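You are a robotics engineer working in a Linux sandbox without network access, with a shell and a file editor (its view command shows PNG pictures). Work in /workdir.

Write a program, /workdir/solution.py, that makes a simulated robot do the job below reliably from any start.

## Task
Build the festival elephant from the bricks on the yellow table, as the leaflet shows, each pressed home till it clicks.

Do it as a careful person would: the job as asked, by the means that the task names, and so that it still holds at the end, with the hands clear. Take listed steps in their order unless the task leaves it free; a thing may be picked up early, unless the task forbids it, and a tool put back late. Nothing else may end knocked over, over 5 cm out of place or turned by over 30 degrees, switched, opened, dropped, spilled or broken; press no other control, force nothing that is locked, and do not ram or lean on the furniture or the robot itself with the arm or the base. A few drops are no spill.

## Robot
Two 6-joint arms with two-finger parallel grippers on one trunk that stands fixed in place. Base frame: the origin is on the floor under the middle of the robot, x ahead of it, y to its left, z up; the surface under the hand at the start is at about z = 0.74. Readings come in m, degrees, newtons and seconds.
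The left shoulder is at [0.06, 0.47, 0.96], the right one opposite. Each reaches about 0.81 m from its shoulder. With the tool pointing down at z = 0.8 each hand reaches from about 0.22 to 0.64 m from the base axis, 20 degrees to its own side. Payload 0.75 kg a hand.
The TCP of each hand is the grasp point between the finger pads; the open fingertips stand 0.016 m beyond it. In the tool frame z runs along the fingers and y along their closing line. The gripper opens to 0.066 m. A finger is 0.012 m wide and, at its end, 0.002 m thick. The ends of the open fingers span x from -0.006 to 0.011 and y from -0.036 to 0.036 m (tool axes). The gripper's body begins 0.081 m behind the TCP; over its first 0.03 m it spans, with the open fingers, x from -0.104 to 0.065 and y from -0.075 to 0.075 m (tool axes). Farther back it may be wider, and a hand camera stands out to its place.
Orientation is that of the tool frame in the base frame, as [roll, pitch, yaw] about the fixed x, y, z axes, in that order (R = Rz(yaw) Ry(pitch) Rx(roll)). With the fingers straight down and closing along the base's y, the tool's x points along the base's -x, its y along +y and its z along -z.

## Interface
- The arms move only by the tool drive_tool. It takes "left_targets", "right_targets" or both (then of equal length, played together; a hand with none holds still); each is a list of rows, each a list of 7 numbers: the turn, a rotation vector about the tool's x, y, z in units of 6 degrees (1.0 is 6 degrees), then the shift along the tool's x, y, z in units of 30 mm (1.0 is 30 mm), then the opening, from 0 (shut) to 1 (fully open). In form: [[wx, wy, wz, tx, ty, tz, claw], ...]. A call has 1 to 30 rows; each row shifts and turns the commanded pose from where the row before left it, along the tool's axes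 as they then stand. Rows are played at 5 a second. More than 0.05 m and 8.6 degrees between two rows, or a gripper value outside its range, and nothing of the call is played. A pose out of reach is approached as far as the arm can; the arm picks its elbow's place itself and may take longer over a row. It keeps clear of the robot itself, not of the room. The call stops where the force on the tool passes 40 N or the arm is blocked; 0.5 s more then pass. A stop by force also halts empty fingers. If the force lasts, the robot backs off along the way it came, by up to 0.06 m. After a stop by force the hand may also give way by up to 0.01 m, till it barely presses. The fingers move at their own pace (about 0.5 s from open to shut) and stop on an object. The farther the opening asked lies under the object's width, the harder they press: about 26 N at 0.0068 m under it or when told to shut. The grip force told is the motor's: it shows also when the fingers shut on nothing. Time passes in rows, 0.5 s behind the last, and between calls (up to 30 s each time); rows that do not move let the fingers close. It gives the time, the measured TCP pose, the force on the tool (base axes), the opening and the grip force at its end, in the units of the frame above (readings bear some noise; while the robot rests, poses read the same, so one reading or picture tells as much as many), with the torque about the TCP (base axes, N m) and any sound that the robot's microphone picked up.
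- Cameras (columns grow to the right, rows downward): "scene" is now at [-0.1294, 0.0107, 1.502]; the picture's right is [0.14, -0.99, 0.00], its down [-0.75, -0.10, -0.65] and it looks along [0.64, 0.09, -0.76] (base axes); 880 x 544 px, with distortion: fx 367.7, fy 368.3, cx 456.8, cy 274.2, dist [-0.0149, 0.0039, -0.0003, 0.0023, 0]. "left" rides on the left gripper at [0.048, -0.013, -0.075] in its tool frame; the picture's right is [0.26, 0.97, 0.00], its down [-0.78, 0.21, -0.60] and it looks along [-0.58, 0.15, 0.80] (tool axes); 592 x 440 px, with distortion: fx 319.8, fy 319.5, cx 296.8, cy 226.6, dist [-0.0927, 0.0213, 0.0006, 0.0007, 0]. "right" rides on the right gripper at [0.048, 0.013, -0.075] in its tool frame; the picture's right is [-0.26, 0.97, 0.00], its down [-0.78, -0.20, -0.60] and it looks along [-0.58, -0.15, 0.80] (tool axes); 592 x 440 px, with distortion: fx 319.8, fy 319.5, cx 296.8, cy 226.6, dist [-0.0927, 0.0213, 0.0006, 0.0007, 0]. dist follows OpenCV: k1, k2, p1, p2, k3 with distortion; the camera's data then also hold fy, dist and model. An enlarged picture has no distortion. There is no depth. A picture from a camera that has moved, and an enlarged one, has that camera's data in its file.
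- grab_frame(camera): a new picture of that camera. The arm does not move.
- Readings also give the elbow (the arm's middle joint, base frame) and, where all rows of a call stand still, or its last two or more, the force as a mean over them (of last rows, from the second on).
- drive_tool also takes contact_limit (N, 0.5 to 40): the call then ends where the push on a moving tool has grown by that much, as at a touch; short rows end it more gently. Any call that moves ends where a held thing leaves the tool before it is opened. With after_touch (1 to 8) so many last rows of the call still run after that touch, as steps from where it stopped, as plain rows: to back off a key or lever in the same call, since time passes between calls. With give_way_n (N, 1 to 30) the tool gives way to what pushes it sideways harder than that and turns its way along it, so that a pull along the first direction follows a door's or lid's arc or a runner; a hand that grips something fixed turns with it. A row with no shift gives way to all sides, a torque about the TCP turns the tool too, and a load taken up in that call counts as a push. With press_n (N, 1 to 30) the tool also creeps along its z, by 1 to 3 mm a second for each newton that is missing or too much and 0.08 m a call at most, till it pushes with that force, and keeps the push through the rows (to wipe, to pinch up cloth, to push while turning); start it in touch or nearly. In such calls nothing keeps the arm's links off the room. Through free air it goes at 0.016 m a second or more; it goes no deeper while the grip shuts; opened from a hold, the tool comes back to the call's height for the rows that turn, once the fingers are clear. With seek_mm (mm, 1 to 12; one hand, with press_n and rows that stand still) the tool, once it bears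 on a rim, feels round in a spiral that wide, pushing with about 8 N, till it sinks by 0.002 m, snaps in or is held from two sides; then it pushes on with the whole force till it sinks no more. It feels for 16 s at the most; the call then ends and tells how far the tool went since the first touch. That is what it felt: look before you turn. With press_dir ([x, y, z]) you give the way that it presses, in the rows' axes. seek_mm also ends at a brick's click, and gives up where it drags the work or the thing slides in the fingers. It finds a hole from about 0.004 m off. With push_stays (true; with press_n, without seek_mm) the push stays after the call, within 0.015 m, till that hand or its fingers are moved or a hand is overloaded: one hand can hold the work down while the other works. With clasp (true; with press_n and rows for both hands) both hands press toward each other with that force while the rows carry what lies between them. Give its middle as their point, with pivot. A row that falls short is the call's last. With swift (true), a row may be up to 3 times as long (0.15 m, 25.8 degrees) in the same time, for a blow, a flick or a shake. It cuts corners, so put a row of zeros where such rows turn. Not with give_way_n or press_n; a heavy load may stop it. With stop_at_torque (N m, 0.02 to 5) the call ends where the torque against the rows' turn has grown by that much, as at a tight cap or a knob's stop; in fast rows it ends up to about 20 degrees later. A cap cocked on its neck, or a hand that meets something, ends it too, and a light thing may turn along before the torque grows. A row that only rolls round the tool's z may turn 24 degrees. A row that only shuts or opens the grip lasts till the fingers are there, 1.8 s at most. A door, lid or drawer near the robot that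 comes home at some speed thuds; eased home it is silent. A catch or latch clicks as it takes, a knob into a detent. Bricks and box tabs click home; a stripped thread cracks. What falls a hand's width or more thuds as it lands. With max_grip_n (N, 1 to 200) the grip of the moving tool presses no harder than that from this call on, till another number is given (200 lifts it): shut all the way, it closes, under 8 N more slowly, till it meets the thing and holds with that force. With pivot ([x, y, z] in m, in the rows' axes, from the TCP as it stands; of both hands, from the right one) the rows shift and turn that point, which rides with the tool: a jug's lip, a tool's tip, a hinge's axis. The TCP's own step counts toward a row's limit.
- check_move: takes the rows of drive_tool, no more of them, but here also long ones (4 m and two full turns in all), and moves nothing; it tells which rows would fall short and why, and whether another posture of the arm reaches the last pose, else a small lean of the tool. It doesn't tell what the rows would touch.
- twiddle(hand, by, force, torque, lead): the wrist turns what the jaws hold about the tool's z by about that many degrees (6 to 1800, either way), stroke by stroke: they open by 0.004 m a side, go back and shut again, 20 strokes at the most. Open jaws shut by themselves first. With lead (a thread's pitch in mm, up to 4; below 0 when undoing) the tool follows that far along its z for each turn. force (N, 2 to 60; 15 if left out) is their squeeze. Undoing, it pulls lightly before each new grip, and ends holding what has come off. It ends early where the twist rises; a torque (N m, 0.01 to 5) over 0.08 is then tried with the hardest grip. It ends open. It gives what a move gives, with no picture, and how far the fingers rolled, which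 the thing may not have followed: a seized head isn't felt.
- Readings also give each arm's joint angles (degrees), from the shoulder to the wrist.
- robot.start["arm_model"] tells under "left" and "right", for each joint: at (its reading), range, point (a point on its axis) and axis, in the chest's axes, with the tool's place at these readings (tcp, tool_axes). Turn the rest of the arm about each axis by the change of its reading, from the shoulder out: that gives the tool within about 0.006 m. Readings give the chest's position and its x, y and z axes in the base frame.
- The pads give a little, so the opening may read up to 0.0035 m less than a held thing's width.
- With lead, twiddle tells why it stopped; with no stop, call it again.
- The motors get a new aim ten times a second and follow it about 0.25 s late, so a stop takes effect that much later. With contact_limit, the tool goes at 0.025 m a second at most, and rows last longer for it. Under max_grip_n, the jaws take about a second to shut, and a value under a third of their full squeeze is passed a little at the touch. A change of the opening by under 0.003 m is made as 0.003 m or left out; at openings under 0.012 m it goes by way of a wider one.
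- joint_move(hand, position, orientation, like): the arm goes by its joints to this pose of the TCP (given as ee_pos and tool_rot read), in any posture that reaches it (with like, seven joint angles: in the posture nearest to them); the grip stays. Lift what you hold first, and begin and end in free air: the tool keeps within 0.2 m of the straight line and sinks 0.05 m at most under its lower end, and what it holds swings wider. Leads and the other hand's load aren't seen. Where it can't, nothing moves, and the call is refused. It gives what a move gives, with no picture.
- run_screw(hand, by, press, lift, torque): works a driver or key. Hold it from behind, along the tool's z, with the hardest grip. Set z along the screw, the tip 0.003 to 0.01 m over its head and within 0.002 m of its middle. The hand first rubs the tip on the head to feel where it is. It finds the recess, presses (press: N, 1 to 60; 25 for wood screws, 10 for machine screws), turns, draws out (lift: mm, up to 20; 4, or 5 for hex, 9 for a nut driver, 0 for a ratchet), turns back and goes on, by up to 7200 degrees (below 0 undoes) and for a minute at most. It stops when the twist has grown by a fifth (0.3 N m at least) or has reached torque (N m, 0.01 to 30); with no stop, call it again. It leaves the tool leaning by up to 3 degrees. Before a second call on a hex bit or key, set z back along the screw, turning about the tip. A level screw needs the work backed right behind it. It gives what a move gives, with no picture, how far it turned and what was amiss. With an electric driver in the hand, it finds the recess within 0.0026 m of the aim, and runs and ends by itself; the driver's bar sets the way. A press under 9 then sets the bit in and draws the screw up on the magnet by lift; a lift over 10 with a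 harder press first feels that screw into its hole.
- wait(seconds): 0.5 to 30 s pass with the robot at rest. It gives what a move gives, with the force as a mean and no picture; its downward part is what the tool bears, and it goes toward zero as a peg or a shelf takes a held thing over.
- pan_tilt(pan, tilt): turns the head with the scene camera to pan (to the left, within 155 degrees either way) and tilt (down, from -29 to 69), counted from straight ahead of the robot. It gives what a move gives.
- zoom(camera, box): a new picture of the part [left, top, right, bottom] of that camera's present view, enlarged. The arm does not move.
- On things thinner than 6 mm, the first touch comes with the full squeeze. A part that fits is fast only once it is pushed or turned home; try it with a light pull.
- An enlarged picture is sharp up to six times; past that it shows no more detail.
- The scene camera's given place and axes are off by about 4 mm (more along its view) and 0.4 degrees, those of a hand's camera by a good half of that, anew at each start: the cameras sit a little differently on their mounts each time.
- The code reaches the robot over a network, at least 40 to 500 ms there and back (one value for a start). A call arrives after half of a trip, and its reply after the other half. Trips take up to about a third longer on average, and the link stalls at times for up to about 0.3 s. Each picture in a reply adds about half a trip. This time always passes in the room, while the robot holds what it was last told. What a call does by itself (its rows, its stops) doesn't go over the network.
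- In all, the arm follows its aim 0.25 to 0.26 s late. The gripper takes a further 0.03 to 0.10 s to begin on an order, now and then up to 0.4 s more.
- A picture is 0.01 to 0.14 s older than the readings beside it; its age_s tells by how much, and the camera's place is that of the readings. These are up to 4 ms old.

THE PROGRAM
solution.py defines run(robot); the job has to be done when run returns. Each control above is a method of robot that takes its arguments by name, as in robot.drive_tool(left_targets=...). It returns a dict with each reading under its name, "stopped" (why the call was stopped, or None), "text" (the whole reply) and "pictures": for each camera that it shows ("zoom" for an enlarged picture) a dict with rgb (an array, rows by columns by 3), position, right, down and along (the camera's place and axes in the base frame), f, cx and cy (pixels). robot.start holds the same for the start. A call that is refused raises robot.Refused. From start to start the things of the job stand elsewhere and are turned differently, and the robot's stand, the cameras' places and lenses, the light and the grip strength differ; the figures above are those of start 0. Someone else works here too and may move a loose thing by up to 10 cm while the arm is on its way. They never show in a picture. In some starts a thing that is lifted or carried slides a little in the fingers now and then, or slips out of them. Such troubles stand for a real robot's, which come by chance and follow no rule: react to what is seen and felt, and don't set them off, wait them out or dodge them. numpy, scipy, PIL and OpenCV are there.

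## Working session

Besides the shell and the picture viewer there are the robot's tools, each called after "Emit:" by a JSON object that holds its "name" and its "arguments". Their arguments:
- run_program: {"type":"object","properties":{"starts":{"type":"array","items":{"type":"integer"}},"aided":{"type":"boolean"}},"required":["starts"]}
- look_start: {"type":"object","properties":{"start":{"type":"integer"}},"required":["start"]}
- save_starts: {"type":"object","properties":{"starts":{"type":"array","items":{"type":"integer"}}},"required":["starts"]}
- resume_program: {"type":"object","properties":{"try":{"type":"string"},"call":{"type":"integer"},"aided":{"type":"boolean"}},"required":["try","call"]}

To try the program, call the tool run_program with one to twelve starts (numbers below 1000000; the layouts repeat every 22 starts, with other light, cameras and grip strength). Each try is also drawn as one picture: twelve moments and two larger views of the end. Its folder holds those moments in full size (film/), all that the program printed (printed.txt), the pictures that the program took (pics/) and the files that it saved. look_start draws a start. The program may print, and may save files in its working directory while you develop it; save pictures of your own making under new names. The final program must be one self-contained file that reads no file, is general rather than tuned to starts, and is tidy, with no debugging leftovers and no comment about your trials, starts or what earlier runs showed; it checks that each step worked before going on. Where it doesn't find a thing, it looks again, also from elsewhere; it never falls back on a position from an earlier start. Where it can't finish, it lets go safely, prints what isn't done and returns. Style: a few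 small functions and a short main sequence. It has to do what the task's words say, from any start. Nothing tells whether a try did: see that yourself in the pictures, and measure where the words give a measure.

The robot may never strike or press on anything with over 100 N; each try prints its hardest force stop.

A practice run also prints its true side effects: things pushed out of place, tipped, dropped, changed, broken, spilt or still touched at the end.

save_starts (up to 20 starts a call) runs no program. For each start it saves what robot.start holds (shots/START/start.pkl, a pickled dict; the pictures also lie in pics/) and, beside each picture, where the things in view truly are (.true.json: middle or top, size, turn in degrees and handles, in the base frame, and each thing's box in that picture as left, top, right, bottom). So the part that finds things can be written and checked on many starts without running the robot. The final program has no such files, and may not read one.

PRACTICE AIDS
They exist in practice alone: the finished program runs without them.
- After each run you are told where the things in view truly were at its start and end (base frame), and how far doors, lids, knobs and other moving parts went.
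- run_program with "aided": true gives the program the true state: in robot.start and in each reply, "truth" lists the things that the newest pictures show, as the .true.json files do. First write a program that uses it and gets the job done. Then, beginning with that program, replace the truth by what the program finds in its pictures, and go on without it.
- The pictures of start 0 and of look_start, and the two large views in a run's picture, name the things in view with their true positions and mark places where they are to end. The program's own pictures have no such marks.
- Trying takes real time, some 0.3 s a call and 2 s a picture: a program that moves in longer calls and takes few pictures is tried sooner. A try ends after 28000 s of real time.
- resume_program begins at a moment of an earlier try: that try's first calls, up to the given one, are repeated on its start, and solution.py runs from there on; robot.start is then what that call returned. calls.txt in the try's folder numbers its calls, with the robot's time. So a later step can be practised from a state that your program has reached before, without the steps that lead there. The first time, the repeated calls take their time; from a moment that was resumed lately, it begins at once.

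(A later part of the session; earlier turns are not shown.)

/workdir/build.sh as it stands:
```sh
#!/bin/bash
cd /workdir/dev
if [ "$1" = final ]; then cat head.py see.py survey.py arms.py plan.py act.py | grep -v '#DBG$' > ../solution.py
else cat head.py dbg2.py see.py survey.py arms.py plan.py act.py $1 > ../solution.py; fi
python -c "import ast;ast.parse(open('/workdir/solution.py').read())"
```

```bash
cd /workdir && cat dev/survey.py
```

```text
# ---------------------------------------------------------------- surveying the table

CELL, CORNER = 0.002, np.array([0.17, -0.70])
GRID = np.stack(np.meshgrid(np.arange(0.17, 0.90, CELL), np.arange(-0.70, 0.70, CELL), [TABLE]), -1)[:, :, 0]
PLATFORM = hull(box((-0.3, 0.187), (-0.8, 0.8), (0.775, 0.832)))
SLANTS = [(0, 0)] + [(a * x, a * y) for a in (18, 40) for x, y in ((1, 0), (-1, 0), (0, 1), (0, -1))]
SURE = 0.55  # a fit of the plate has to be better than this
RANDOM = np.random.default_rng(0)
Brick = namedtuple('Brick', 'part pose')


def cell(P):
    """The rows and columns of the table's cells under these points."""
    return tuple(np.clip(np.rint((P[..., :2] - CORNER) / CELL).astype(int), 0, np.array(GRID.shape[1::-1]) - 1).T[::-1])


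def disk(diameter):
    return cv2.getStructuringElement(cv2.MORPH_ELLIPSE, (int(diameter / CELL) | 1,) * 2)


def opened(mask, diameter):
    return cv2.morphologyEx(mask.astype(np.uint8), cv2.MORPH_OPEN, disk(diameter)) > 0


def grown(mask, by):
    return cv2.dilate(mask.astype(np.uint8), disk(2 * by)) > 0


def blobs(mask, least):
    """The mask's connected regions of at least this area, the largest first."""
    n, labels, stats, _ = cv2.connectedComponentsWithStats(mask.astype(np.uint8))
    area = stats[1:, 4] * CELL ** 2
    return [labels == i + 1 for i in np.argsort(-area) if area[i] >= least]


def footprint(bodies, eye=None):
    """The cells of the table under these convex bodies, or behind them as seen from the eye."""
    mask = np.zeros(GRID.shape[:2], np.uint8)
    for P in bodies:
        if eye is not None:
            P = eye + (P - eye) * (eye[2] - TABLE) / np.maximum(eye[2] - P[:, 2:], 0.01)
        cv2.fillConvexPoly(mask, cv2.convexHull(np.rint((P[:, :2] - CORNER) / CELL).astype(np.int32)), 1)
    return mask > 0


def mosaic(tiles, res=0.0006):
    """Enlarged pictures from one place, joined to one picture that looks straight down."""
    eye = np.array(tiles[0]['position'])
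    far, left = GRID[-1, -1, :2]
    pic = dict(position=eye, right=[0, -1, 0], down=[-1, 0, 0], along=[0, 0, -1], f=(eye[2] - TABLE) / res,
               cx=(left - eye[1]) / res, cy=(far - eye[0]) / res)
    size = int((left - CORNER[1]) / res), int((far - CORNER[0]) / res)

    def matrix(p):
        return np.array([[p['f'], 0, p['cx']], [0, p['f'], p['cy']], [0, 0, 1]]) @ [p['right'], p['down'], p['along']]

    rgb = np.zeros(size[::-1] + (3,), np.uint8)
    for tile in tiles:
        H = matrix(pic) @ inv(matrix(tile))
        core = np.pad(np.ones(np.array(tile['rgb'].shape[:2]) - 6, np.uint8), 3)
        cv2.copyTo(cv2.warpPerspective(tile['rgb'], H, size, flags=cv2.INTER_CUBIC),
                   cv2.warpPerspective(core, H, size, flags=cv2.INTER_NEAREST), rgb)
    return View(dict(pic, rgb=rgb), [PLATFORM])


def overview(robot):
    whole = View(robot.grab_frame(camera='scene')['pictures']['scene'])
    size = np.array(whole.rgb.shape[1::-1])
    uv = whole.project(GRID[::len(GRID) - 1, ::GRID.shape[1] - 1].reshape(-1, 3))
    low, high = np.maximum(uv.min(0), 0), np.minimum(uv.max(0), size)
    count = np.array([4, 2])
    tile = size * min(1, ((high - low) / count / size).max() * 1.06)
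    xs, ys = (np.linspace(low[i], high[i] - tile[i], count[i]) for i in (0, 1))
    return mosaic([robot.zoom(camera='scene', box=[int(v) for v in (x, y, x + tile[0], y + tile[1])])['pictures']['zoom']
                   for y in ys for x in xs])


def level(T):
    return flat(*T[:2, 3], TABLE, bearing(T[:, 0]))


def prism(cells, high, lean=0.0):
    P = cv2.convexHull(cells[:, :2].astype(np.float32))[:, 0]
    return hull(np.vstack([np.c_[P + (z * lean, 0), np.full(len(P), TABLE + z)] for z in (0, high)]))


def colours(view, shown):
    """The tint of each cell of the table, and whether it is bare. In the sun it pales, or is burnt out."""
    uv = view.project(GRID).astype(np.float32)
    log = cv2.GaussianBlur(view.sample(uv), (3, 3), 0.6)
    r, g, b = cv2.split(cv2.blur(cv2.remap(view.rgb, uv, None, cv2.INTER_LINEAR).astype(np.float32), (3, 3)))
    burnt = (np.maximum(r, g) > 248) & (np.minimum(r, g) > 215) & (b < g - 5)
    tint, hue = tints(log), chroma(np.log(np.maximum(np.exp(log) - 23, 1)))
    yellow = tint == TINT['table']
    if (plain := shown & yellow & ~burnt).any():
        hue -= np.median(hue[plain], 0)
    tint[yellow] = TINT['grey']
    glare = np.maximum(g - 180, 0)[..., None] / 300
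    return tint, opened(shown & (burnt | (abs(hue - (0, -0.1)) < glare + (0.15, 0.2)).all(-1)), 0.006)


class Survey:
    """What one view shows on the table: the plate with its bricks, the loose bricks and what else stands there.

    A hand's view is searched only for what the survey from the head has missed."""

    def __init__(self, view, built, doubt=0, head=None):
        self.view, self.built, self.stage, self.doubt, self.head = view, built, STAGES[built], doubt, head
        steep = norm(GRID - view.eye, axis=-1) < 2 * (view.eye[2] - TABLE)
        self.shown = view.shows(GRID) & (GRID[..., 0] < 0.86) & steep
        self.tint, self.bare = colours(view, self.shown)
        self.fit = self.refit_plate() if head else self.find_plate()
        self.plate, work = level(self.fit.pose), self.stage.bulk(self.fit.pose)
        rest = ~self.bare & ~grown(footprint(work, view.eye), 0.003)
        self.large = rest & grown(opened(rest | (GRID[..., 0] > 0.86), 0.08), 0.014)
        things = self.shown & ~self.bare & ~self.large & (self.tint != TINT['green'])
        self.bricks, self.unknown = [], []
        if head and self.fit.quality > SURE:
            self.bricks += self.find_stray()
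        known = work[1:] + open_studs(view, self.stage, self.fit.pose)
        known += [P for b in (head.bricks if head else ()) for P in b.part.model.bulk(b.pose)]
        if not self.bricks:
            self.find_bricks(things & ~grown(footprint(known, view.eye), 0.003), fallen=False)
        if self.unknown and self.missing():
            self.find_bricks(np.any(self.unknown, 0), fallen=True)

    def find_plate(self):
        fits = [Fit(0.45, None)]
        for blob in blobs(grown(opened(self.tint == TINT['green'], 0.006), 0.02), 0.006)[:3]:
            (x, y), _, angle = cv2.minAreaRect(GRID[blob][:, :2].astype(np.float32))
            yaws = [a + b for a in range(-16, 17, 2) for b in range(0, 360 if self.built else 180, 90)]
            fits.append(search(self.view, self.stage, flat(x, y, TABLE, angle), 0.035, yaws, ON_TABLE, 6))
            if fits[-1].quality > 0.7:
                break
        if best(fits).pose is None:
            raise Setback('the plate is not to be seen')
        return best(fits)

    def refit_plate(self):
        """The plate as a hand's camera shows it, whose own place is less sure than the head's."""
        fits = [Fit(SURE, self.head.plate)]
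        if self.view.shows(carry(self.head.plate, PLATE.studs)).mean() > 0.5:
            fits.append(locate(self.view, self.stage, self.head.plate, 0.025))
        return best(fits)

    def guesses(self, blob, fallen):
        """Rounds of parts, each with a pose behind the blob. A brick that has fallen by the plate may lean on it."""
        P = (GRID[blob].min(0) + GRID[blob].max(0)) / 2
        ray, floor = (self.view.eye - P) / (self.view.eye[2] - TABLE), (PLATE_H + STUD) * self.over_plate(P)
        share = np.bincount(self.tint[blob], minlength=len(TINTS)) / blob.sum()
        parts = [form for part in self.missing() for form in [part] + part.tumbles()] if fallen else self.needed()
        parts = [p for p in parts if share[TINT[p.colour]] > 0.15 and 0.3 * 4 * p.half.prod() < blob.sum() * CELL ** 2]
        for slant in SLANTS if fallen and self.over_plate(P, 0.04) and self.fit.quality > SURE else SLANTS[:1]:
            yield [(p, frame(P + ray * (floor + p.top / 2)) @ turn(*slant, 0) @ flat(0, 0, -p.top / 2)) for p in parts]

    def explain(self, blob, fallen):
        """The brick that accounts best for the blob, with the cells that it covers. After setbacks it has to fit better."""
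        span, options = np.clip(np.ptp(GRID[blob], axis=0).max() / 2 - 0.005, 0.02, 0.1), []
        for guesses in self.guesses(blob, fallen):
            for part, guess in guesses:
                raised_up = self.over_plate(guess[:3, 3], 0.025 * fallen)
                sigma = LOOSE if raised_up or self.head else ON_TABLE
                fit = search(self.view, part.model, guess, span, range(0, part.period, 5), sigma, 2)
                cover = footprint(part.model.bulk(fit.pose), self.view.eye) & self.shown
                filled, shared = (cover & ~self.bare).sum() / (cover.sum() + 1), (cover & blob).sum()
                least = 0.62 if fallen or raised_up else min(0.45 + 0.04 * self.doubt, 0.62)
                if fit.quality > least and shared > 0.35 * cover.sum() and self.loose(part, fit.pose):
                    brick = Brick(part, fit.pose if raised_up else level(fit.pose))
                    options.append((fit.quality + filled + shared / blob.sum(), brick, cover))
                    DEBUG.append((part.name, part.rest[:3, 2].round().astype(int).tolist(), round(fit.quality, 2), round(filled, 2), round(options[-1][0], 2), fit.pose[:3, 3].round(3)))  #DBG
            if any(option[0] > 2.65 for option in options):
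                break
        return max(options, key=lambda option: option[0])[1:] if options else (None, blob)

    def find_bricks(self, things, fallen):
        self.unknown = []
        while found := blobs(things := opened(things, 0.01), 0.0003):
            brick, cover = self.explain(found[0], fallen)
            self.bricks += [brick] if brick else []
            self.unknown += [] if brick else [cover]
            things &= ~grown(cover, 0.002)

    def find_stray(self):
        """A brick that has fallen on the work, as a list of one or none. It is placed by the plate as the head saw it."""
        view, plate, found = copy(self.view), self.fit.pose, [(0.6, [])]
        view.blockers = view.blockers + self.walls(plate)
        for part, (top, span) in product(self.missing(), perches(self.stage)):
            fit = search(view, part.model, plate @ top @ flat(0, 0, -part.top), span, range(0, part.period, 5), ASLANT, 3)
            if fit.quality > 0.45:
                fit = track(view, part.model, fit.pose, 0.003, ASLANT)
                T = inv(plate) @ fit.pose
                if self.loose(part, fit.pose) and Solids(self.stage.solids).distance(carry(T, part.model.points)).min() < 0.009:
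                    log('   stray', part.name, round(fit.quality, 2), tw(T)) if fit.quality > 0.52 else 0  #DBG
                    found.append((fit.quality, [Brick(part, self.head.plate @ T)]))
        return max(found, key=lambda f: f[0])[1]

    def add(self, bricks):
        """Take in the bricks that a hand has seen."""
        for brick in bricks:
            cells = footprint(brick.part.model.bulk(brick.pose))
            if not self.bricks_on(cells):
                self.bricks.append(brick)
                self.unknown = [u for u in self.unknown if not (u & grown(cells, 0.01)).any()]

    def bricks_on(self, cells, but=None):
        return [b for b in self.bricks if b is not but and (footprint(b.part.model.bulk(b.pose)) & cells).any()]

    def loose(self, part, T):
        """Whether a brick at this pose is surely none of those that are built in."""
        core = carry(inv(self.fit.pose) @ T, (part.envelope + (0, 0, part.top / 2)) / 2)
        return Solids(self.stage.solids).distance(core).min() > (0.002 if self.fit.quality > SURE else 0.025)

    def walls(self, plate):
        return [hull(carry(plate @ T, part.corners)) for part, T in self.stage.placed[1:]]

    def over_plate(self, P, margin=0.0):
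        return (abs(carry(inv(self.plate), P)[:2]) < PLATE.half + margin).all()

    def needed(self):
        return self.head.missing() if self.head else Counter(step.part for step in LEAFLET[self.built:])

    def missing(self):
        """The parts still to be built in that are not seen on the table."""
        return self.needed() - Counter(b.part.upright for b in self.bricks)

    def whim(self):
        """A random cost, so that after setbacks other ways are tried."""
        return RANDOM.uniform(0, 0.4 * self.doubt)

    def summit(self, margin):
        return max(P[:, 2].max() for P in self.stage.bulk(self.plate) + [np.array([[0, 0, TABLE + HIGH + STUD]])]) + margin

    def obstacles(self, *but):
        """Convex solids for all that a hand has to keep clear of, but these bricks or the plate. The leaflet leans back."""
        bodies = [P for b in self.bricks if not any(b is x for x in but) for P in b.part.model.bulk(b.pose)]
        bodies += self.stage.bulk(self.plate)[any(x is self.plate for x in but):]
        standing = blobs(self.large & self.shown & (GRID[..., 0] > 0.5), 0.001)
        return Solids([PLATFORM] + [hull(P) for P in bodies] + [prism(GRID[b], 0.035) for b in self.unknown]
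                      + [prism(GRID[b], 0.3, 0.18) for b in standing])

    def spacing(self, but=None, avoid=False):
        """For each cell, how far it is from anything but bare table."""
        free = self.bare.copy()
        if but is not None:
            free |= grown(footprint(but.part.model.bulk(but.pose), self.view.eye), 0.004) & self.shown
        free &= ~footprint([P for b in self.bricks if b is not but for P in b.part.model.bulk(b.pose)]) & ~np.array(avoid)
        return cv2.distanceTransform(np.pad(free, 1).astype(np.uint8), cv2.DIST_L2, 5)[1:-1, 1:-1] * CELL


def open_studs(view, stage, plate):
    """The squares round those studs of the plate that show plainly, so that nothing lies on them."""
    i = visible(view, stage, plate)
    i = i[stage.ring[i] & (stage.owner[i] == 0)]
    if not len(i):
        return []
    _, uv, t, n = outline(view, stage, plate, i)
    stud = norm(stage.points[i, None] - PLATE.studs, axis=2).argmin(1)
    plain = np.bincount(stud, support(view, uv[None], t, n)[0]) > 0.35 * (np.bincount(stud) + 3)
    return [carry(plate, P + box((-0.008, 0.008), (-0.008, 0.008), (0,))) for P in PLATE.studs[np.flatnonzero(plain)]]


def perches(stage):
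    """Where the top of a brick may be that has fallen on the work, level or aslant, and how far from there."""
    for z in np.unique(stage.studs[:, 2].round(4)):
        yield flat(0, 0, z + HIGH), 0.085
    for x, slant in product(np.arange(-2, 3) * 0.03, SLANTS[1:]):
        yield flat(x, 0, stage.studs[abs(stage.studs[:, 0] - x) < PITCH, 2].max() + HIGH) @ turn(*slant, 0), 0.028


class Solids:
    def __init__(self, hulls):
        self.planes, self.first = np.vstack(hulls), np.cumsum([0] + [len(H) for H in hulls[:-1]])

    def distance(self, P):
        return np.maximum.reduceat(P @ self.planes[:, :3].T + self.planes[:, 3], self.first, axis=1).min(1)
DEBUG=[]  #DBG
```

```bash
cd /workdir && cat dev/arms.py dev/plan.py
```

```text
# ---------------------------------------------------------------- arms

DOWN = frame(R=np.diag([-1.0, 1.0, -1.0]))
OPEN = 0.066
JOINTS, SIX = [0, 1, 3, 4, 5, 6], np.arange(6)
# Degrees by which each joint comes to rest above its command, after turning down and after turning up.
LAG = np.array([[0.12, 1.9, 0.9, 0.2, 0.1, 0.2], [-0.12, 0.25, 0.0, -0.2, -0.1, -0.2]])
NOISE = np.array([0.012, 0.012, 0.015, 0.003, 0.003, 0.002])  # of a sighting against the survey
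STIFFNESS = np.array([1.05, 4.6, 4.0, 0.7, 1.7, 0.7])  # N m per degree


class Chain:
    """The kinematics of one arm, in degrees and in the base frame. Its bias: six joint offsets (radians) and a shift."""

    def __init__(self, start, hand):
        m = start['arm_model'][hand]
        chest = frame(start['chest position'], np.array(start['chest axes']).T)
        self.at, self.range = np.array(m['at'])[JOINTS], np.array(m['range'])[JOINTS]
        self.points = carry(chest, np.array(m['point'])[JOINTS])
        self.axes = np.array(m['axis'])[JOINTS] @ chest[:3, :3].T
        self.axes /= norm(self.axes, axis=1, keepdims=True)
        self.tool = chest @ frame(m['tcp'], Rot.from_matrix(np.array(m['tool_axes']).T).as_matrix())
        self.wrist, self.bias = carry(inv(self.tool), self.points[4]), np.zeros(9)

    @property
    def shoulder(self):
        return self.points[1] + self.bias[6:]

    def links(self, q):
        T, angles = [frame(self.bias[6:])], np.radians(q - self.at) + self.bias[:6]
        for p, R in zip(self.points, Rot.from_rotvec(self.axes * angles[:, None]).as_matrix()):
            T.append(T[-1] @ frame(p - R @ p, R))
        return np.array(T[1:])

    def forward(self, q):
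        return self.links(q)[-1] @ self.tool

    def jacobian(self, q):
        """The tool's turn and shift for a radian of each joint."""
        L = self.links(q)
        axes = np.einsum('nij,nj->ni', L[:, :3, :3], self.axes)
        points = np.einsum('nij,nj->ni', L[:, :3, :3], self.points) + L[:, :3, 3]
        return np.c_[axes, np.cross(axes, (L[-1] @ self.tool)[:3, 3] - points)].T

    def stretch(self, T):
        return norm(carry(T, self.wrist) - self.shoulder)

    def within(self, T, stretch):
        out = carry(T, self.wrist) - self.shoulder
        return frame(out * min(0, stretch / norm(out) - 1)) @ T

    def joints(self, T, q=None):
        """The joint angles for the pose, or for one as near to it as the arm's length allows."""
        T = self.within(T, 0.595)
        if q is None:
            out = carry(T, self.wrist) - self.shoulder
            q = np.array([-bearing(out), 25, 60, 0, 70, wrap(bearing(T[:, 1]) - 90 - bearing(out))])
        for _ in range(30):
            step = np.degrees(np.linalg.lstsq(self.jacobian(q), gap(self.forward(q), T), rcond=1e-3)[0])
            q = q + step * min(1, 20 / (abs(step).max() + 1e-9))
            if abs(step).max() < 1e-3:
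                break
        return np.r_[q[:5], wrap(q[5])]

    def easiest(self, poses):
        return min(poses, key=lambda T: abs(self.joints(T)[5]))

    def reaches(self, T, stretch=0.572, bend=15):
        """Whether the pose is reached with at most this stretch of the arm and at least this bend of the wrist."""
        if not 0.2 < self.stretch(T) < stretch:
            return False
        q = self.joints(T)
        return (abs(q - self.range.mean(1)) < np.ptp(self.range, axis=1) / 2 - (5, 1.5, 5, 100, 5, 15)).all() and q[4] > bend


def finger_solids(tool, width):
    return [hull(carry(tool, np.vstack([box((-0.008, 0.008), (width / 2 - 0.001, width / 2 + 0.004), (0.018,)),
                                        box((-0.024, 0.024), (width / 2 - 0.001, width / 2 + 0.036), (-0.062,))]) * (1, s, 1)))
            for s in (-1, 1)]


def hand_points(width):
    """Points on the fingers and points on the rest of the hand, in the tool's frame."""
    fingers = [box(np.array([-1, 0, 1]) * (0.006 + 0.018 * t), np.array([-1, 1]) * (width / 2 + 0.002 + 0.021 * t),
                   (0.018 - 0.068 * t,)) for t in np.linspace(0, 1.3, 12)]
    body = [box((-0.025, 0.025), np.linspace(-0.076, 0.076, 7), (-0.077, -0.1)),
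            box((0.04, 0.062), (-0.025, 0, 0.025), (-0.065, -0.085)),
            box((-0.108, -0.085, -0.06), (-0.022, 0, 0.022), (-0.087, -0.11)),
            box((-0.035, 0.035), (-0.03, 0, 0.03), (-0.13, -0.16, -0.2))]
    return np.vstack(fingers), np.vstack(body)


def clearance(tool, width, solids):
    """How far the hand stays from the solids, less an allowance for its wobble. Its body has to keep off the table."""
    fingers, body = hand_points(width)
    P = np.vstack([fingers, body])
    if carry(tool, body)[:, 2].min() < TABLE + 0.01:
        return -0.01
    return (solids.distance(carry(tool, P)) - 0.06 * norm(P, axis=1)).min()


class Arm:
    """One arm. The robot reads and is commanded by the chain of its motors; the true chain is learned from pictures."""

    def __init__(self, robot, hand):
        self.robot, self.hand, self.motors, self.chain = robot, hand, Chain(robot.start, hand), Chain(robot.start, hand)
        self.opening, self.lag, self.clicks = OPEN, LAG.copy(), 0
        usual = self.motors.joints(flat(0.42, self.motors.shoulder[1] / 2, 0.8) @ DOWN)
        self.equations = [np.c_[np.diag(1 / np.radians([3, 2, 2, 6, 3, 3])), np.zeros((6, 4))],
                          np.c_[self.motors.jacobian(usual)[3:], np.eye(3), np.zeros(3)] / 0.008]
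        self.read(robot.start)
        self.aim, self.mount = self.q, inv(self.pose) @ camera(robot.start['pictures'][hand])

    def read(self, reply):
        h = self.hand
        told = frame(reply[h + '_ee_pos'], Rot.from_euler('xyz', reply[h + '_tool_rot'], degrees=True).as_matrix())
        self.q = self.motors.joints(told, np.array(reply[h + '_joint angles'])[JOINTS])
        self.width, self.force = reply[h + '_width'], np.array(reply[h + '_force'])
        self.clicks += 'click' in str(reply.get('heard'))
        if reply['stopped']:
            self.aim = self.q
            raise Setback(f"the {h} hand was stopped: {reply['stopped']}")

    @property
    def pose(self):
        return self.chain.forward(self.q)

    def calibrate(self, seen, known, doubt):
        """Learn from where a thing is seen and where it is known to be; returns the seen pose, corrected.

        The thing may have been moved, so a wide gap is only believed when it shows again after a new survey."""
        if norm((seen - known)[:3, 3]) > 0.013 + 0.008 * doubt:
            raise Setback('a thing seems to have moved')
        J, relative = self.chain.jacobian(self.q), inv(self.pose) @ seen
        A = np.c_[np.r_[J[:3], J[3:] + np.cross(J[:3].T, (seen - self.pose)[:3, 3]).T], np.eye(6)[:, 3:]]
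        self.equations.append(np.c_[A, gap(seen, known) + A @ self.chain.bias] / NOISE[:, None])
        E = np.vstack(self.equations)
        weight = np.ones(len(E))
        for _ in range(6):
            self.chain.bias = np.linalg.solve(E[:, :9].T * weight @ E[:, :9], E[:, :9].T * weight @ E[:, 9])
            weight[9:] = 1 / (1 + (E[9:, :9] @ self.chain.bias - E[9:, 9]) ** 2 / 4)
        log('  bias', np.degrees(self.chain.bias[:6]).round(1), (self.chain.bias[6:] * 1000).round(1)) if len(self.equations) % 6 == 3 else 0  #DBG
        return self.pose @ relative

    def drive(self, rows, **how):
        rows = [[float(v) for v in row] + [float(self.opening / OPEN)] for row in rows]
        self.read(self.robot.drive_tool(**{self.hand + '_targets': rows}, **how))

    def command(self, q):
        q = np.clip(q, *(self.motors.range + (0.5, -0.5)).T)
        T = self.motors.forward(q)
        reply = self.robot.joint_move(hand=self.hand, position=T[:3, 3].tolist(), like=np.insert(q, 2, 0).tolist(),
                                      orientation=Rot.from_matrix(T[:3, :3]).as_euler('xyz', degrees=True).tolist())
        self.aim = q
        self.read(reply)

    def step(self, goal, gain=0.0):
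        """A short move to these joint angles. Each joint is led by its lag, which is learned with this gain."""
        moves, way = abs(goal - self.q) > 0.04, (goal > self.q).astype(int)
        self.command(np.where(moves, goal - self.lag[way, SIX], self.aim))
        self.lag[way, SIX] += gain * moves * np.clip(self.q - goal, -0.7, 0.7)

    def move(self, T):
        self.step(self.chain.joints(T, self.q))

    def approach(self, T, back, gain):
        """Come to the pose from one that is shifted by back, with every joint turning, which repeats most closely."""
        goal = self.chain.joints(T, self.q)
        off = self.chain.joints(frame(back) @ T, goal) - goal
        off = np.where(abs(off) > 0.02, np.sign(off), -1) * np.maximum(abs(off), (0.35, 0.4, 0.4, 0.5, 0.4, 0.5))
        self.command(goal + off - self.lag[(off > 0).astype(int), SIX])
        self.step(goal, gain)

    def path(self, a, b):
        """Joint angles from a to b, bent so that the tool's height changes evenly."""
        A, B = self.chain.forward(a), self.chain.forward(b)
        n = int(max(apart(A, B)[0] / 0.025, abs(b - a).max() / 6, apart(A, B)[1] / 6, (A - B)[2, 3] / 0.013)) + 1
        for t in np.arange(1, n + 1) / n:
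            q = a + t * (b - a)
            T = self.chain.forward(q)
            yield self.chain.joints(raised(T, A[2, 3] + t * (B - A)[2, 3] - T[2, 3]), q)

    def glide(self, *poses):
        """A long move through these poses."""
        rows, q, aim = [], self.q, self.aim
        for T in poses:
            for goal in self.path(q, self.chain.joints(T)):
                ahead = np.where(abs(goal - q) > 0.04, goal - LAG[(goal > q).astype(int), SIX], aim)
                shift, angle = apart(self.motors.forward(aim), self.motors.forward(ahead))
                n = int(max(shift / 0.046, angle / 8)) + 1
                steps = [self.motors.forward(aim + (ahead - aim) * i / n) for i in range(n + 1)]
                rows += [twist(inv(A) @ B) / np.repeat([np.radians(6), 0.03], 3) for A, B in zip(steps, steps[1:])]
                q, aim = goal, ahead
        for i in range(0, len(rows), 30):
            self.drive(rows[i:i + 30])
        self.aim = aim

    def cross(self, T, height):
        """Rise to this height of the tool, go over to the pose and come down on it."""
        self.glide(*[raised(P, max(0, height - P[2, 3])) for P in (self.pose, T)], T)

    def push(self, floor=TABLE):
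        """Press down, harder and harder, till it clicks, the force is high or the tool sinks to the floor. Yields after each rise."""
        clicks, lead = self.clicks, -self.chain.jacobian(self.q)[5] / STIFFNESS
        rest = np.where([0, 1, 1, 0, 0, 0], self.q - LAG[1], self.aim)
        for force in range(7, 56, 6):
            self.command(rest + lead * force)
            log('press', force, self.force, '%.1f' % ((self.pose[2, 3] - floor) * 1000))  #DBG
            if self.clicks > clicks or self.force[2] > (33 if self.pose[2, 3] > floor else 22):
                break
            yield force
        self.command(self.q - LAG.mean(0))

    def listen(self):
        self.read(self.robot.wait(seconds=1))

    def grip(self, opening):
        self.opening = min(opening, OPEN)
        self.drive([np.zeros(6)] * 2)

    def park(self):
        q = self.chain.joints(flat(0.30, self.chain.shoulder[1], 1.05) @ DOWN)
        if abs(q - self.q).max() > 5:
            if self.pose[2, 3] < 0.92:
                self.glide(raised(self.pose, 0.94 - self.pose[2, 3]))
            self.command(q)

    def look(self):
        pic = self.robot.grab_frame(camera=self.hand)['pictures'][self.hand]
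        told = camera(pic) @ inv(self.mount)
        self.q = self.motors.joints(told, self.q)
        return View(pic, finger_solids(self.pose, self.width), self.pose @ inv(told))


# ---------------------------------------------------------------- planning

Grasp = namedtuple('Grasp', 'cost arm hold width roll')  # hold: the tool's pose in the brick's frame
Tug = namedtuple('Tug', 'arm hold opening shut shift')  # shut: whether the fingers close on the thing
TILTS, SHIFTS = (0, 10, -10, 20, -20, 30, -30, -37), (0, 0.016, -0.016)
SPARE = 0.016  # by which the fingers stand wider than a brick as they come down


def pinch(part, x, yaw, tilt):
    """The tool's pose on a brick, with the fingertips at its walls, tilted about their closing line."""
    height = max(part.top - 0.01, 0.009) + 0.0035 * abs(np.sin(np.radians(tilt)))
    return flat(x, 0, height, yaw) @ DOWN @ turn(0, tilt, 0) @ flat(0, 0, -0.012)


def tilt_of(T):
    return np.degrees(np.arcsin(np.clip(T[2, 0], -1, 1)))


def leaning(T):
    """The bearing to which the hand leans; for an upright hand, that of its camera."""
    return bearing(T[:, 0]) + 180 * (tilt_of(T) > 3)


def backed(T, by):
    return T @ flat(0, 0, -by)


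def righting(part, hold):
    """How a brick in this hold is to be laid, with the cost: a tumbled one is rolled as far upright as the hand can lean."""
    up = part.rest[:3, 2]
    axis = np.cross(up if up[2] > -0.99 else -hold[:3, 2], (0, 0, 1))
    for angle in range(90, 44 if part.top > 0.03 else 79, -5) if norm(axis) > 0.1 else ():
        roll = turn(*axis / norm(axis) * angle) @ flat(0, 0, -part.top / 2)
        roll = raised(roll, -carry(roll, part.envelope)[:, 2].min())
        if carry(roll @ hold, hand_points(OPEN)[1])[:, 2].min() > 0.012:
            return (90 - angle) / 15, roll
    return 6 * (part.form == 'tumbled'), np.eye(4)


def grasps(table, brick, arms, tilts, shifts=(0,)):
    """The ways in which the brick can be taken, the easiest first."""
    part, solids, found = brick.part, table.obstacles(brick), []
    for yaw, tilt, x in product(range(0, 360, 90), tilts + (38, -48) * (part.form == 'tumbled'), shifts):
        hold, width = pinch(part, x, yaw, tilt), 2 * part.half[int(yaw % 180 == 0)]
        on_slope = part.upright.form == 'slope' and abs(part.rest[:3, 0] @ hold[:3, 1]) > 0.5
        if width > 0.04 or on_slope or abs(x) > part.half[0] - 0.007 and x:
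            continue
        T, (cost, roll) = brick.pose @ hold, righting(part, hold)
        room = min(clearance(T, width + SPARE, solids), clearance(backed(T, 0.06), OPEN, solids))
        cost += abs(tilt) / 40 + abs(x) / 0.03 + 100 * max(0, 0.012 - room) + (width < 0.02) / 2
        found += [Grasp(cost + abs(arm.chain.joints(T)[5]) / 400 + table.whim(), arm, hold, width, roll)
                  for arm in arms if room > 0 and arm.chain.reaches(T)]
    return sorted(found, key=lambda grasp: grasp.cost)


def direct_way(table, step, bricks, arm):
    """One of the bricks, a grasp and a pose on the plate with which the step is done in one carry; or None."""
    ways = []
    for brick in (b for b in bricks if b.part is step.part):
        for grasp, yaw in product(grasps(table, brick, [arm], (0,)), range(0, 360, step.part.period)):
            seat = step.slot @ turn(0, 0, yaw)
            T, (shift, angle) = table.plate @ seat @ grasp.hold, apart(brick.pose, table.plate @ seat)
            if abs((table.plate @ step.slot)[:3, 1] @ T[:3, 1]) > 0.9 and arm.chain.reaches(T, 0.568):
                ways.append((grasp.cost + abs(arm.chain.joints(T)[5]) / 200 + angle * (shift < 0.008), brick, grasp, seat))
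    return min(ways, key=lambda way: way[0])[1:] if ways else None


def span(arm, P):
    return norm(P[..., :2] - arm.chain.shoulder[:2], axis=-1)


def well_turned(part, place, builder):
    """Whether the builder can go on from there: with a slope either way round, with a tumbled brick by rolling it."""
    across = abs(np.sin(np.radians(bearing(place[:, 0]) - bearing(place[:3, 3] - builder.chain.shoulder))))
    if part.form == 'tumbled':  # the wrist rolls best to the side
        return place[2, 2] < 0.99 or (across < 0.6 if abs(part.rest[1, 2]) > 0.5 else across > 0.8)
    return part.period < 360 or across > 0.47


def relay_way(table, brick, arms, builder, merit, avoid=False):
    """A grasp and a free place to lay the brick. Merit rates points of the table; it is infinite where they won't do."""
    spacing, solids = table.spacing(brick, avoid), table.obstacles(brick)
    points, room = GRID[::8, ::8].reshape(-1, 3), spacing[::8, ::8].ravel()
    away = norm(points - brick.pose[:3, 3], axis=1)
    ample = norm(brick.part.half) + (0.11 if brick.part.form == 'tumbled' else 0.035)
    cost = merit(points) + away + 20 * np.maximum(0, ample - room)
    usable = np.isfinite(cost) & (room > brick.part.half.min() + 0.02) & (points[:, 0] > 0.265) & (away > 0.02)
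    rim, ways = brick.part.model.points[::4], []
    for grasp in grasps(table, brick, arms, TILTS, SHIFTS)[:24]:
        hold = grasp.roll @ grasp.hold
        near = np.flatnonzero(usable & (span(grasp.arm, points) < 0.57 + 0.2 * norm(hold[:2, 2])))
        for i, yaw in product(near[np.argsort(cost[near])][:150], (0, 30, -30, 60, -60, 90, -90)):
            heading = bearing(points[i] - grasp.arm.chain.shoulder) + yaw
            place = flat(*points[i], heading - leaning(hold) + 180) @ grasp.roll
            T = place @ grasp.hold
            if (well_turned(brick.part, place, builder) and grasp.arm.chain.stretch(T) < 0.572
                    and spacing[cell(carry(place, rim))].min() > 0.022
                    and clearance(T, grasp.width + SPARE, solids) > 0.01 and grasp.arm.chain.reaches(T)):
                ways.append((grasp.cost + cost[i], grasp, place))
                break
    return min(ways, key=lambda way: way[0])[1:] if ways else None


def sweep(bodies, shift, margin):
    """The cells that these bodies pass over as they slide."""
    return grown(footprint([np.vstack([P, P + shift]) for P in bodies]), margin)


def handy(points, arm, other, slack=0.0):
    """Whether a plate there suits this arm and leaves room for the other to pass bricks over."""
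    return (abs(span(arm, points) - 0.405) < 0.045 + slack) & (span(other, points) > 0.74 - slack) & (points[..., 0] > 0.34 - slack)


def plate_ways(table, arms):
    """Arms and shifts that would bring the plate to a handy place, the least work first."""
    here, bodies, ways = table.plate[:3, 3], table.stage.bulk(table.plate)[:1], []
    points = GRID[::10, ::10].reshape(-1, 3)
    for arm, other in (arms, arms[::-1]):
        passes = sum(span(arm, b.pose[:3, 3]) > 0.57 for b in table.bricks)
        shifts = points[handy(points, arm, other)] - here
        for shift in shifts[np.argsort(norm(shifts, axis=1))][:70]:
            lane = sweep(bodies, shift, 0.018)
            if not (footprint([bodies[0] + shift]) & table.large).any() and not any((lane & u).any() for u in table.unknown):
                ways.append((norm(shift) + 0.06 * len(table.bricks_on(lane)) + 0.03 * passes, arm, shift, lane))
    return [way[1:] for way in sorted(ways, key=lambda way: way[0])]


def plate_touch(table, arm, shift):
    """The tool's pose on the plate, in the plate's frame, with both open fingertips on it; None if there is none."""
    solids, ways = table.obstacles(table.plate), []
    for x, y, yaw, tilt in product((0, 0.04, -0.04), (0, 0.036, -0.036), range(0, 360, 15), (0, -12, -24, -34, -42)):
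        hold = flat(x, y, PLATE_H - 0.002, yaw) @ DOWN @ turn(0, tilt, 0) @ flat(0, 0, -0.018)
        T = table.plate @ hold
        if ((abs(carry(hold, box((0,), (-0.034, 0.034), (0.018,)))[:, :2]) < PLATE.half - 0.005).all()
                and arm.chain.stretch(T) < 0.56 and clearance(T, OPEN, solids) > 0.003):
            ways.append((np.hypot(x, y) / 0.02 - tilt / 30 + abs(wrap(bearing(-T[:, 0]) - bearing(T[:3, 3] - arm.chain.shoulder))) / 90, hold))
    holds = (hold for _, hold in sorted(ways, key=lambda way: way[0]))
    return next((h for h in holds if all(arm.chain.reaches(frame(s) @ table.plate @ h) for s in (0 * shift, shift))), None)


def tug_holds(part):
    """Holds for drawing a brick along, with their cost: pinched low, even askew, or hooked over its far edge."""
    fold = 2 if part.half[0] > 0.02 else 4
    for yaw, tilt in product(range(0, 360, 10), (0, -25, -40, -50, 38)):
        tool = DOWN @ turn(0, tilt, 0) @ flat(0, 0, -0.012)
        skew = abs(wrap(yaw * fold)) / fold * (part.form != 'round')
        if skew <= 30:
            for x in np.unique(np.array([-1, 0, 1]) * max(0, part.half[0] - 0.016)):
                yield skew / 30 + max(-tilt / 50, tilt / 8) + abs(x) / 0.1, flat(x, 0, 0.012, yaw) @ tool, 0.048 + 0.0006 * skew, True
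        elif skew >= 60 and tilt <= -40:
            depth = part.half[1] / np.sin(np.radians(skew)) + 0.008
            yield 4.5 - skew / 30, turn(0, 0, yaw) @ flat(depth, 0, 0.02) @ tool, 0.02, False


def tug_way(table, brick, arms):
    """For a brick that can't be lifted where it lies: a way to draw it off, and the lane that has to be free for that."""
    solids, spacing, holds, ways = table.obstacles(*table.bricks), table.spacing(brick), [], []
    for arm, (cost, hold, opening, shut) in product(arms, tug_holds(brick.part)):
        T = brick.pose @ hold
        if arm.chain.reaches(T, 0.588) and clearance(T, opening, solids) > 0:
            holds.append((cost + 40 * max(0, arm.chain.stretch(T) - 0.56) + 3 * table.whim(), arm, hold, opening, shut))
    for cost, arm, hold, opening, shut in sorted(holds, key=lambda h: h[0])[:24]:
        T = brick.pose @ hold
        fingers, body = (carry(T, P) for P in hand_points(opening))
        low = [P[P[:, 2] < TABLE + 0.03] for P in (fingers, body)] + brick.part.model.bulk(brick.pose)
        for yaw, length in product((0, 35, -35, 70, -70) if shut else (0,), (0.035, 0.07, 0.13)):
            shift = turn(0, 0, leaning(T) + yaw)[:3, 0] * length
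            end, lane = brick.pose[:3, 3] + shift, sweep([P for P in low if len(P)], shift, 0.005)
            if (end[0] > 0.24 and all(clearance(frame(shift * t) @ T, opening, solids) > 0 for t in (0.5, 1))
                    and arm.chain.reaches(frame(shift) @ T, bend=7)):
                lack = max(0, span(arm, end) - 0.56) + max(0, 0.05 - spacing[cell(end)]) / 2
                work = 50 * lack + 8 * length + 2.5 * len(table.bricks_on(lane, brick))
                ways.append((cost + work, Tug(arm, hold, opening, shut, shift), lane))
    return min(ways, key=lambda way: way[0])[1:] if ways else None
```

```bash
cd /workdir && cat dev/dbg2.py dev/r10.py; cat summ.py; cat dev/replay.py; cat dev/ed.py; cat mont.py
```

```text
import pickle, time
np.set_printoptions(precision=3, suppress=True, linewidth=200)
T0=time.time(); CALLS=[0]
EXTRA=False
def log(*a):
    with open('log.txt','a') as f: print('[%d %ds]'%(CALLS[0],time.time()-T0),*a,file=f)
def tw(T):
    v=twist(T); return '(%s | %s)'%(' '.join('%.1f'%x for x in v[3:]*1000),' '.join('%.1f'%x for x in np.degrees(v[:3])))
class Spy:
    def __init__(self,r): self._r=r; self.start=r.start; self.Refused=r.Refused
    def __getattr__(self,n):
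        f=getattr(self._r,n)
        def g(**k):
            CALLS[0]+=1; r=f(**k)
            if r.get('heard'): log('HEARD',r['heard'])
            return r
        return g
def gapT(A,B): return untwist(gap(A,B))
DUMPS=[0]
def dump(kind,view,guess,what):
    DUMPS[0]+=1
    if DUMPS[0]<12: pickle.dump((dict(view.__dict__),guess,what),open('dump_%d_%s.pkl'%(CALLS[0],kind),'wb'))

_drive, _carry = Arm.drive, Load.carry_over
DROP = dict(rng=None, on=False, done=set(), steps=None)
def drive(self, rows, **how):
    if DROP['on'] and len(rows) >= 6:
        DROP['on'] = False
        k = int(DROP['rng'].integers(max(4, len(rows) - 8), len(rows)))
        rows = list(rows) + [np.zeros(6)] * 2
        rows = [[float(v) for v in row] + [0.0 if i < k else 0.8] for i, row in enumerate(rows[:k + 2])]
        self.read(self.robot.drive_tool(**{self.hand + '_targets': rows}))
        self.aim = self.q
        raise Setback('TEST DROP row %d at %s' % (k, self.pose[:3, 3]))
    return _drive(self, rows, **how)
def carry_over(self, B):
    n = self.table.built
    if self.table.over_plate(B[:3, 3]) and n in DROP['steps'] and n not in DROP['done']:
        DROP['done'].add(n); DROP['on'] = True
    try:
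        _carry(self, B)
    finally:
        DROP['on'] = False
Arm.drive, Load.carry_over = drive, carry_over
_run = run
def run(robot):
    DROP['rng'] = np.random.default_rng(int(robot.start['pictures']['scene']['rgb'].sum()) % 100000)
    DROP['steps'] = set(DROP['rng'].choice(11, 4, replace=False).tolist())
    _run(robot)
import sys,re,glob
for f in [g for r in sys.argv[1:] for g in sorted(glob.glob(f'/workdir/runs/{r}*/log.txt'))]:
    print('==',f.split('/')[3]); out=[]
    for l in open(f):
        m=re.match(r'\[(\d+) (\d+)s\] (.*)',l.rstrip())
        if not m: continue
        t=m.group(3)
        if t.startswith('!!'): out.append('\n   '+m.group(1)+' '+t[:130])
        elif t.startswith(('PUT','RELAY','PLATE','TUG','TIP','FALLEN','NUDGE','THUMB','STRAY','SWEEP','PULL')): out.append('\n'+m.group(1)+' '+re.sub(r'\s+',' ',t).replace('grey ','').replace('0.','.').replace('[ ','[')[:70]+':')
        elif t.startswith('SURVEY') and 'array' in t: out.append(' <unk'+re.sub(r'[^\d.,-]','',t.split('unknown')[1])+'>')
        elif t.startswith('sight'): out.append(' s'+t.split('(')[0].split()[-1][2:])
        elif t.startswith('  q '): out.append('.')
        elif t.startswith('lowered'): out.append('L')
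        elif t.startswith('press'): out.append('p')
        elif t.startswith('JAM'): out.append('JAM')
        elif t.startswith('HEARD'): out.append('*' if 'click' in t else '<'+t+'>')
        elif t.startswith('gripped'): out.append(' G')
    print(''.join(out))
import sys,glob,json,re,pickle,os
sys.path.insert(0,'/workdir/dev')
import numpy as np, cv2
def load_lib(path='/workdir/solution.py'):
    import types
    L=types.ModuleType('L'); exec(compile(open(path).read(),path,'exec'),L.__dict__); return L
def pic(p):
    d=json.load(open(p[:-4]+'.json')); d['rgb']=cv2.imread(p)[...,::-1].copy(); return d
def pics(run): return sorted(glob.glob(f'/workdir/runs/{run}/pics/*.png'),key=lambda p:int(os.path.basename(p).split('_')[0]))
def start(n): return pickle.load(open(f'/workdir/shots/{n}/start.pkl','rb'))
def surveys(run):
    """lists of zoom tiles, one per survey"""
    out=[]
    for p in pics(run):
        if p.endswith('_scene.png'): out.append([])
        elif p.endswith('_zoom.png') and out: out[-1].append(p)
    return [o for o in out if len(o)==8]
def by_call(run):
    """call number -> picture path (whole tries only)"""
    calls=[l.split() for l in open(f'/workdir/runs/{run}/calls.txt') if l[0].isdigit()]
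    n=[int(c[0]) for c in calls if c[-1] in('grab_frame','zoom')]
    P=[p for p in pics(run) if not os.path.basename(p).startswith('000')]
    return dict(zip(n[len(n)-len(P):],P))
def sub(f,a,b):
    s=open(f).read(); assert s.count(a)==1,(f,a,s.count(a)); open(f,'w').write(s.replace(a,b))
def between(f,a,b,new):
    s=open(f).read(); assert s.count(a)==1,(f,a,s.count(a)); i=s.index(a); j=s.index(b,i+1) if b else len(s); open(f,'w').write(s[:i]+new+s[j:])
import sys
from PIL import Image
def mont(files,out,cols=2,scale=1.0):
    ims=[Image.open(f).convert('RGB') for f in files]
    W=max(i.size[0] for i in ims); H=max(i.size[1] for i in ims)
    rows=(len(ims)+cols-1)//cols
    m=Image.new('RGB',(W*cols,H*rows))
    for k,im in enumerate(ims): m.paste(im,((k%cols)*W,(k//cols)*H))
    if scale!=1: m=m.resize((int(m.size[0]*scale),int(m.size[1]*scale)),Image.LANCZOS)
    m.save(out)
if __name__=='__main__':
    mont(sys.argv[3:], 'pics/m1.png', int(sys.argv[1]), float(sys.argv[2]))
```

```bash
cd /workdir && ./build.sh && awk -F'[][ ]' '$2>=895 && $2<=1030' runs/051_start223/log.txt | cut -c1-230
```

```text
[898 1530s] SURVEY 9 plate q 0.80 [0.349 0.211] 2 [] unknown []
[900 1541s] sight green plate 0.73 (3.1 0.7 0.2 | 0.1 -0.0 0.2)
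[900 1541s] PUT 9 blue 2x2 left [0.451 0.211]
[903 1546s] sight blue 2x2 0.82 (-1.7 -0.9 -2.1 | -0.6 0.3 0.0)
[905 1549s] sight blue 2x2 0.83 (-0.7 -0.3 0.8 | 0.1 -0.3 -0.1)
[905 1549s]   bias [ 0.4  0.2  0.  -4.5  0.1  2. ] [-7.  -3.8  1.3]
[905 1549s] off (-1.0 -0.4 -30.5 | -0.2 0.4 0.0)
[907 1550s] sight blue 2x2 0.83 (-0.2 -0.1 0.8 | 0.3 -0.0 0.1)
[907 1550s] off (-1.4 1.1 0.2 | 0.2 0.1 0.3)
[908 1551s] gripped 0.0306 (-2.5 -1.3 -0.4 | -0.2 -0.1 -0.0)
[910 1558s] first (3.4 0.9 1.1 | -0.2 -0.0 0.2)
[910 1558s]   q 0.80 0.76 (-0.9 -3.5 51.1 | -0.4 0.5 -0.5) H (-1.8 -1.3 1.5 | -0.5 0.5 -0.2) F [ 2.2 -1.1 -0.6]
[912 1561s]   q 0.80 0.79 (-0.2 0.1 17.5 | 0.2 0.1 -0.1) H (-1.9 -1.4 1.7 | -0.6 0.6 -0.1) F [-0.5 -0.2  1.3]
[915 1564s]   q 0.79 0.80 (0.3 0.2 7.1 | 0.0 0.1 0.2) H (-1.9 -1.4 1.7 | -0.6 0.6 -0.1) F [0.6 0.  1. ]
[916 1565s] lowered
[917 1567s] press 7 [ 0.6  0.2 10.6] 5.6
[919 1571s]   q 0.80 0.79 (0.8 0.3 3.6 | -0.1 0.3 0.1) H (-2.0 -1.3 1.7 | -0.7 1.0 -0.1) F [-0.2 -0.1 10.4]
[920 1573s] HEARD click
[920 1573s] press 13 [-0.2  0.5 18. ] 5.3
[936 1585s] SURVEY 10 plate q 0.75 [0.349 0.211] 1 [] unknown []
[936 1585s] RELAY orange round [0.55 0.01] roll 0 left t-37 [0.426 0.084]
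[939 1590s] sight orange round 0.71 (-0.9 -0.3 -1.1 | -1.1 -0.4 -0.4)
[941 1594s] sight orange round 0.72 (-1.5 0.1 1.5 | 1.3 0.2 0.2)
[941 1594s] off (3.4 2.2 -28.2 | 0.9 0.1 -0.3)
[943 1597s] sight orange round 0.69 (-0.7 0.3 0.6 | -0.4 0.1 0.2)
[943 1597s] off (3.5 0.1 1.7 | -0.1 0.1 0.2)
[946 1601s] sight orange round 0.68 (0.1 -0.0 -0.0 | 0.0 -0.1 0.3)
[946 1601s] off (3.9 -0.5 1.6 | 0.4 0.3 0.2)
[949 1605s] sight orange round 0.7 (-0.1 -0.1 0.0 | -0.2 -0.1 -0.2)
[949 1605s] off (1.6 1.3 1.4 | -0.3 0.4 0.0)
[950 1607s] gripped 0.0306 (-2.9 0.2 1.1 | -0.3 -0.1 0.2)
[954 1614s] laid (-1.7 -1.8 -0.4 | 0.4 -0.7 -0.0) [-1.7  0.2  8.7]
[969 1629s] SURVEY 10 plate q 0.75 [0.349 0.211] 1 [] unknown []
[971 1640s] sight green plate 0.68 (3.2 0.7 0.3 | 0.0 0.0 0.4)
[971 1640s] PUT 10 orange round left [0.427 0.086]
[974 1647s] sight orange round 0.82 (-2.7 -0.0 -1.3 | 0.1 0.4 0.1)
[976 1649s] sight orange round 0.78 (-0.4 -0.5 0.4 | -0.2 -0.1 -0.2)
[976 1649s] off (0.8 -0.4 -30.4 | 0.4 0.2 -0.4)
[978 1651s] sight orange round 0.79 (-0.0 0.2 0.6 | 0.4 -0.5 -0.0)
[978 1651s] off (1.2 0.8 1.4 | 0.4 0.2 -0.1)
[979 1652s] gripped 0.0306 (-2.9 -0.4 -0.3 | 0.2 -0.2 -0.0)
[981 1665s] first (3.4 0.8 1.0 | -0.1 -0.1 0.0)
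[981 1665s]   q 0.78 0.69 (-5.3 0.6 50.3 | 0.4 0.2 -0.1) H (-1.0 -0.8 2.9 | 0.3 -0.4 0.5) F [ 1.9 -1.8 -0.2]
[983 1673s]   q 0.79 0.70 (-0.4 -0.2 16.7 | -0.1 0.1 -0.1) H (-1.0 -0.8 2.9 | 0.3 -0.4 0.5) F [ 0.2 -0.4  0.1]
[986 1677s]   q 0.79 0.75 (0.1 0.2 6.9 | -0.0 -0.0 -0.3) H (-1.0 -0.8 2.9 | 0.3 -0.4 0.5) F [0.  0.8 1.7]
[987 1681s] lowered
[988 1683s] press 7 [-0.1  0.1  9.3] 6.4
[990 1689s]   q 0.78 0.72 (0.4 -1.2 4.6 | -0.4 -0.1 -0.1) H (-1.0 -0.8 2.9 | 0.3 -0.4 0.5) F [-0.2 -0.5  9.1]
[994 1697s]   q 0.78 0.70 (0.3 -1.7 4.8 | 0.6 -0.1 0.1) H (-1.0 -0.8 2.9 | 0.3 -0.4 0.5) F [ 1.3 -1.6  0.8]
[997 1703s]   q 0.78 0.69 (0.3 -2.4 5.4 | 0.1 0.2 0.2) H (-1.0 -0.8 2.9 | 0.3 -0.4 0.5) F [ 0.5 -0.7  0.5]
[1000 1709s]   q 0.76 0.67 (0.1 -4.5 6.6 | 0.0 -0.1 0.0) H (-1.0 -0.8 2.9 | 0.3 -0.4 0.5) F [ 0.8 -1.4  0.3]
[1003 1723s] plate 0.54 (2.6 9.1 -0.3 | 0.3 0.1 1.0)
[1006 1744s] HEARD click
[1007 1745s] laid (-8.3 4.9 -18.4 | -1.6 -1.9 0.4) [-4.6  2.9 29.2]
[1011 1748s] !! the plate is not where it was seen 
[1025 1763s] SURVEY 10 plate q 0.74 [0.348 0.227] 1 [] unknown [array([0.425, 0.077])]
[1027 1774s] sight green plate 0.66 (2.7 0.7 0.1 | 0.1 0.0 0.3)
[1027 1774s]   bias [ 0.3  0.1  0.1 -4.6  0.1  1.9] [-7.1 -4.6  1.1]
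[1027 1774s] PUT 10 orange round left [0.447 0.08 ]
[1030 1780s] sight orange round 0.85 (-14.5 -1.6 18.9 | -0.2 0.1 0.4)
[1030 1780s] !! a thing seems to have moved 
```

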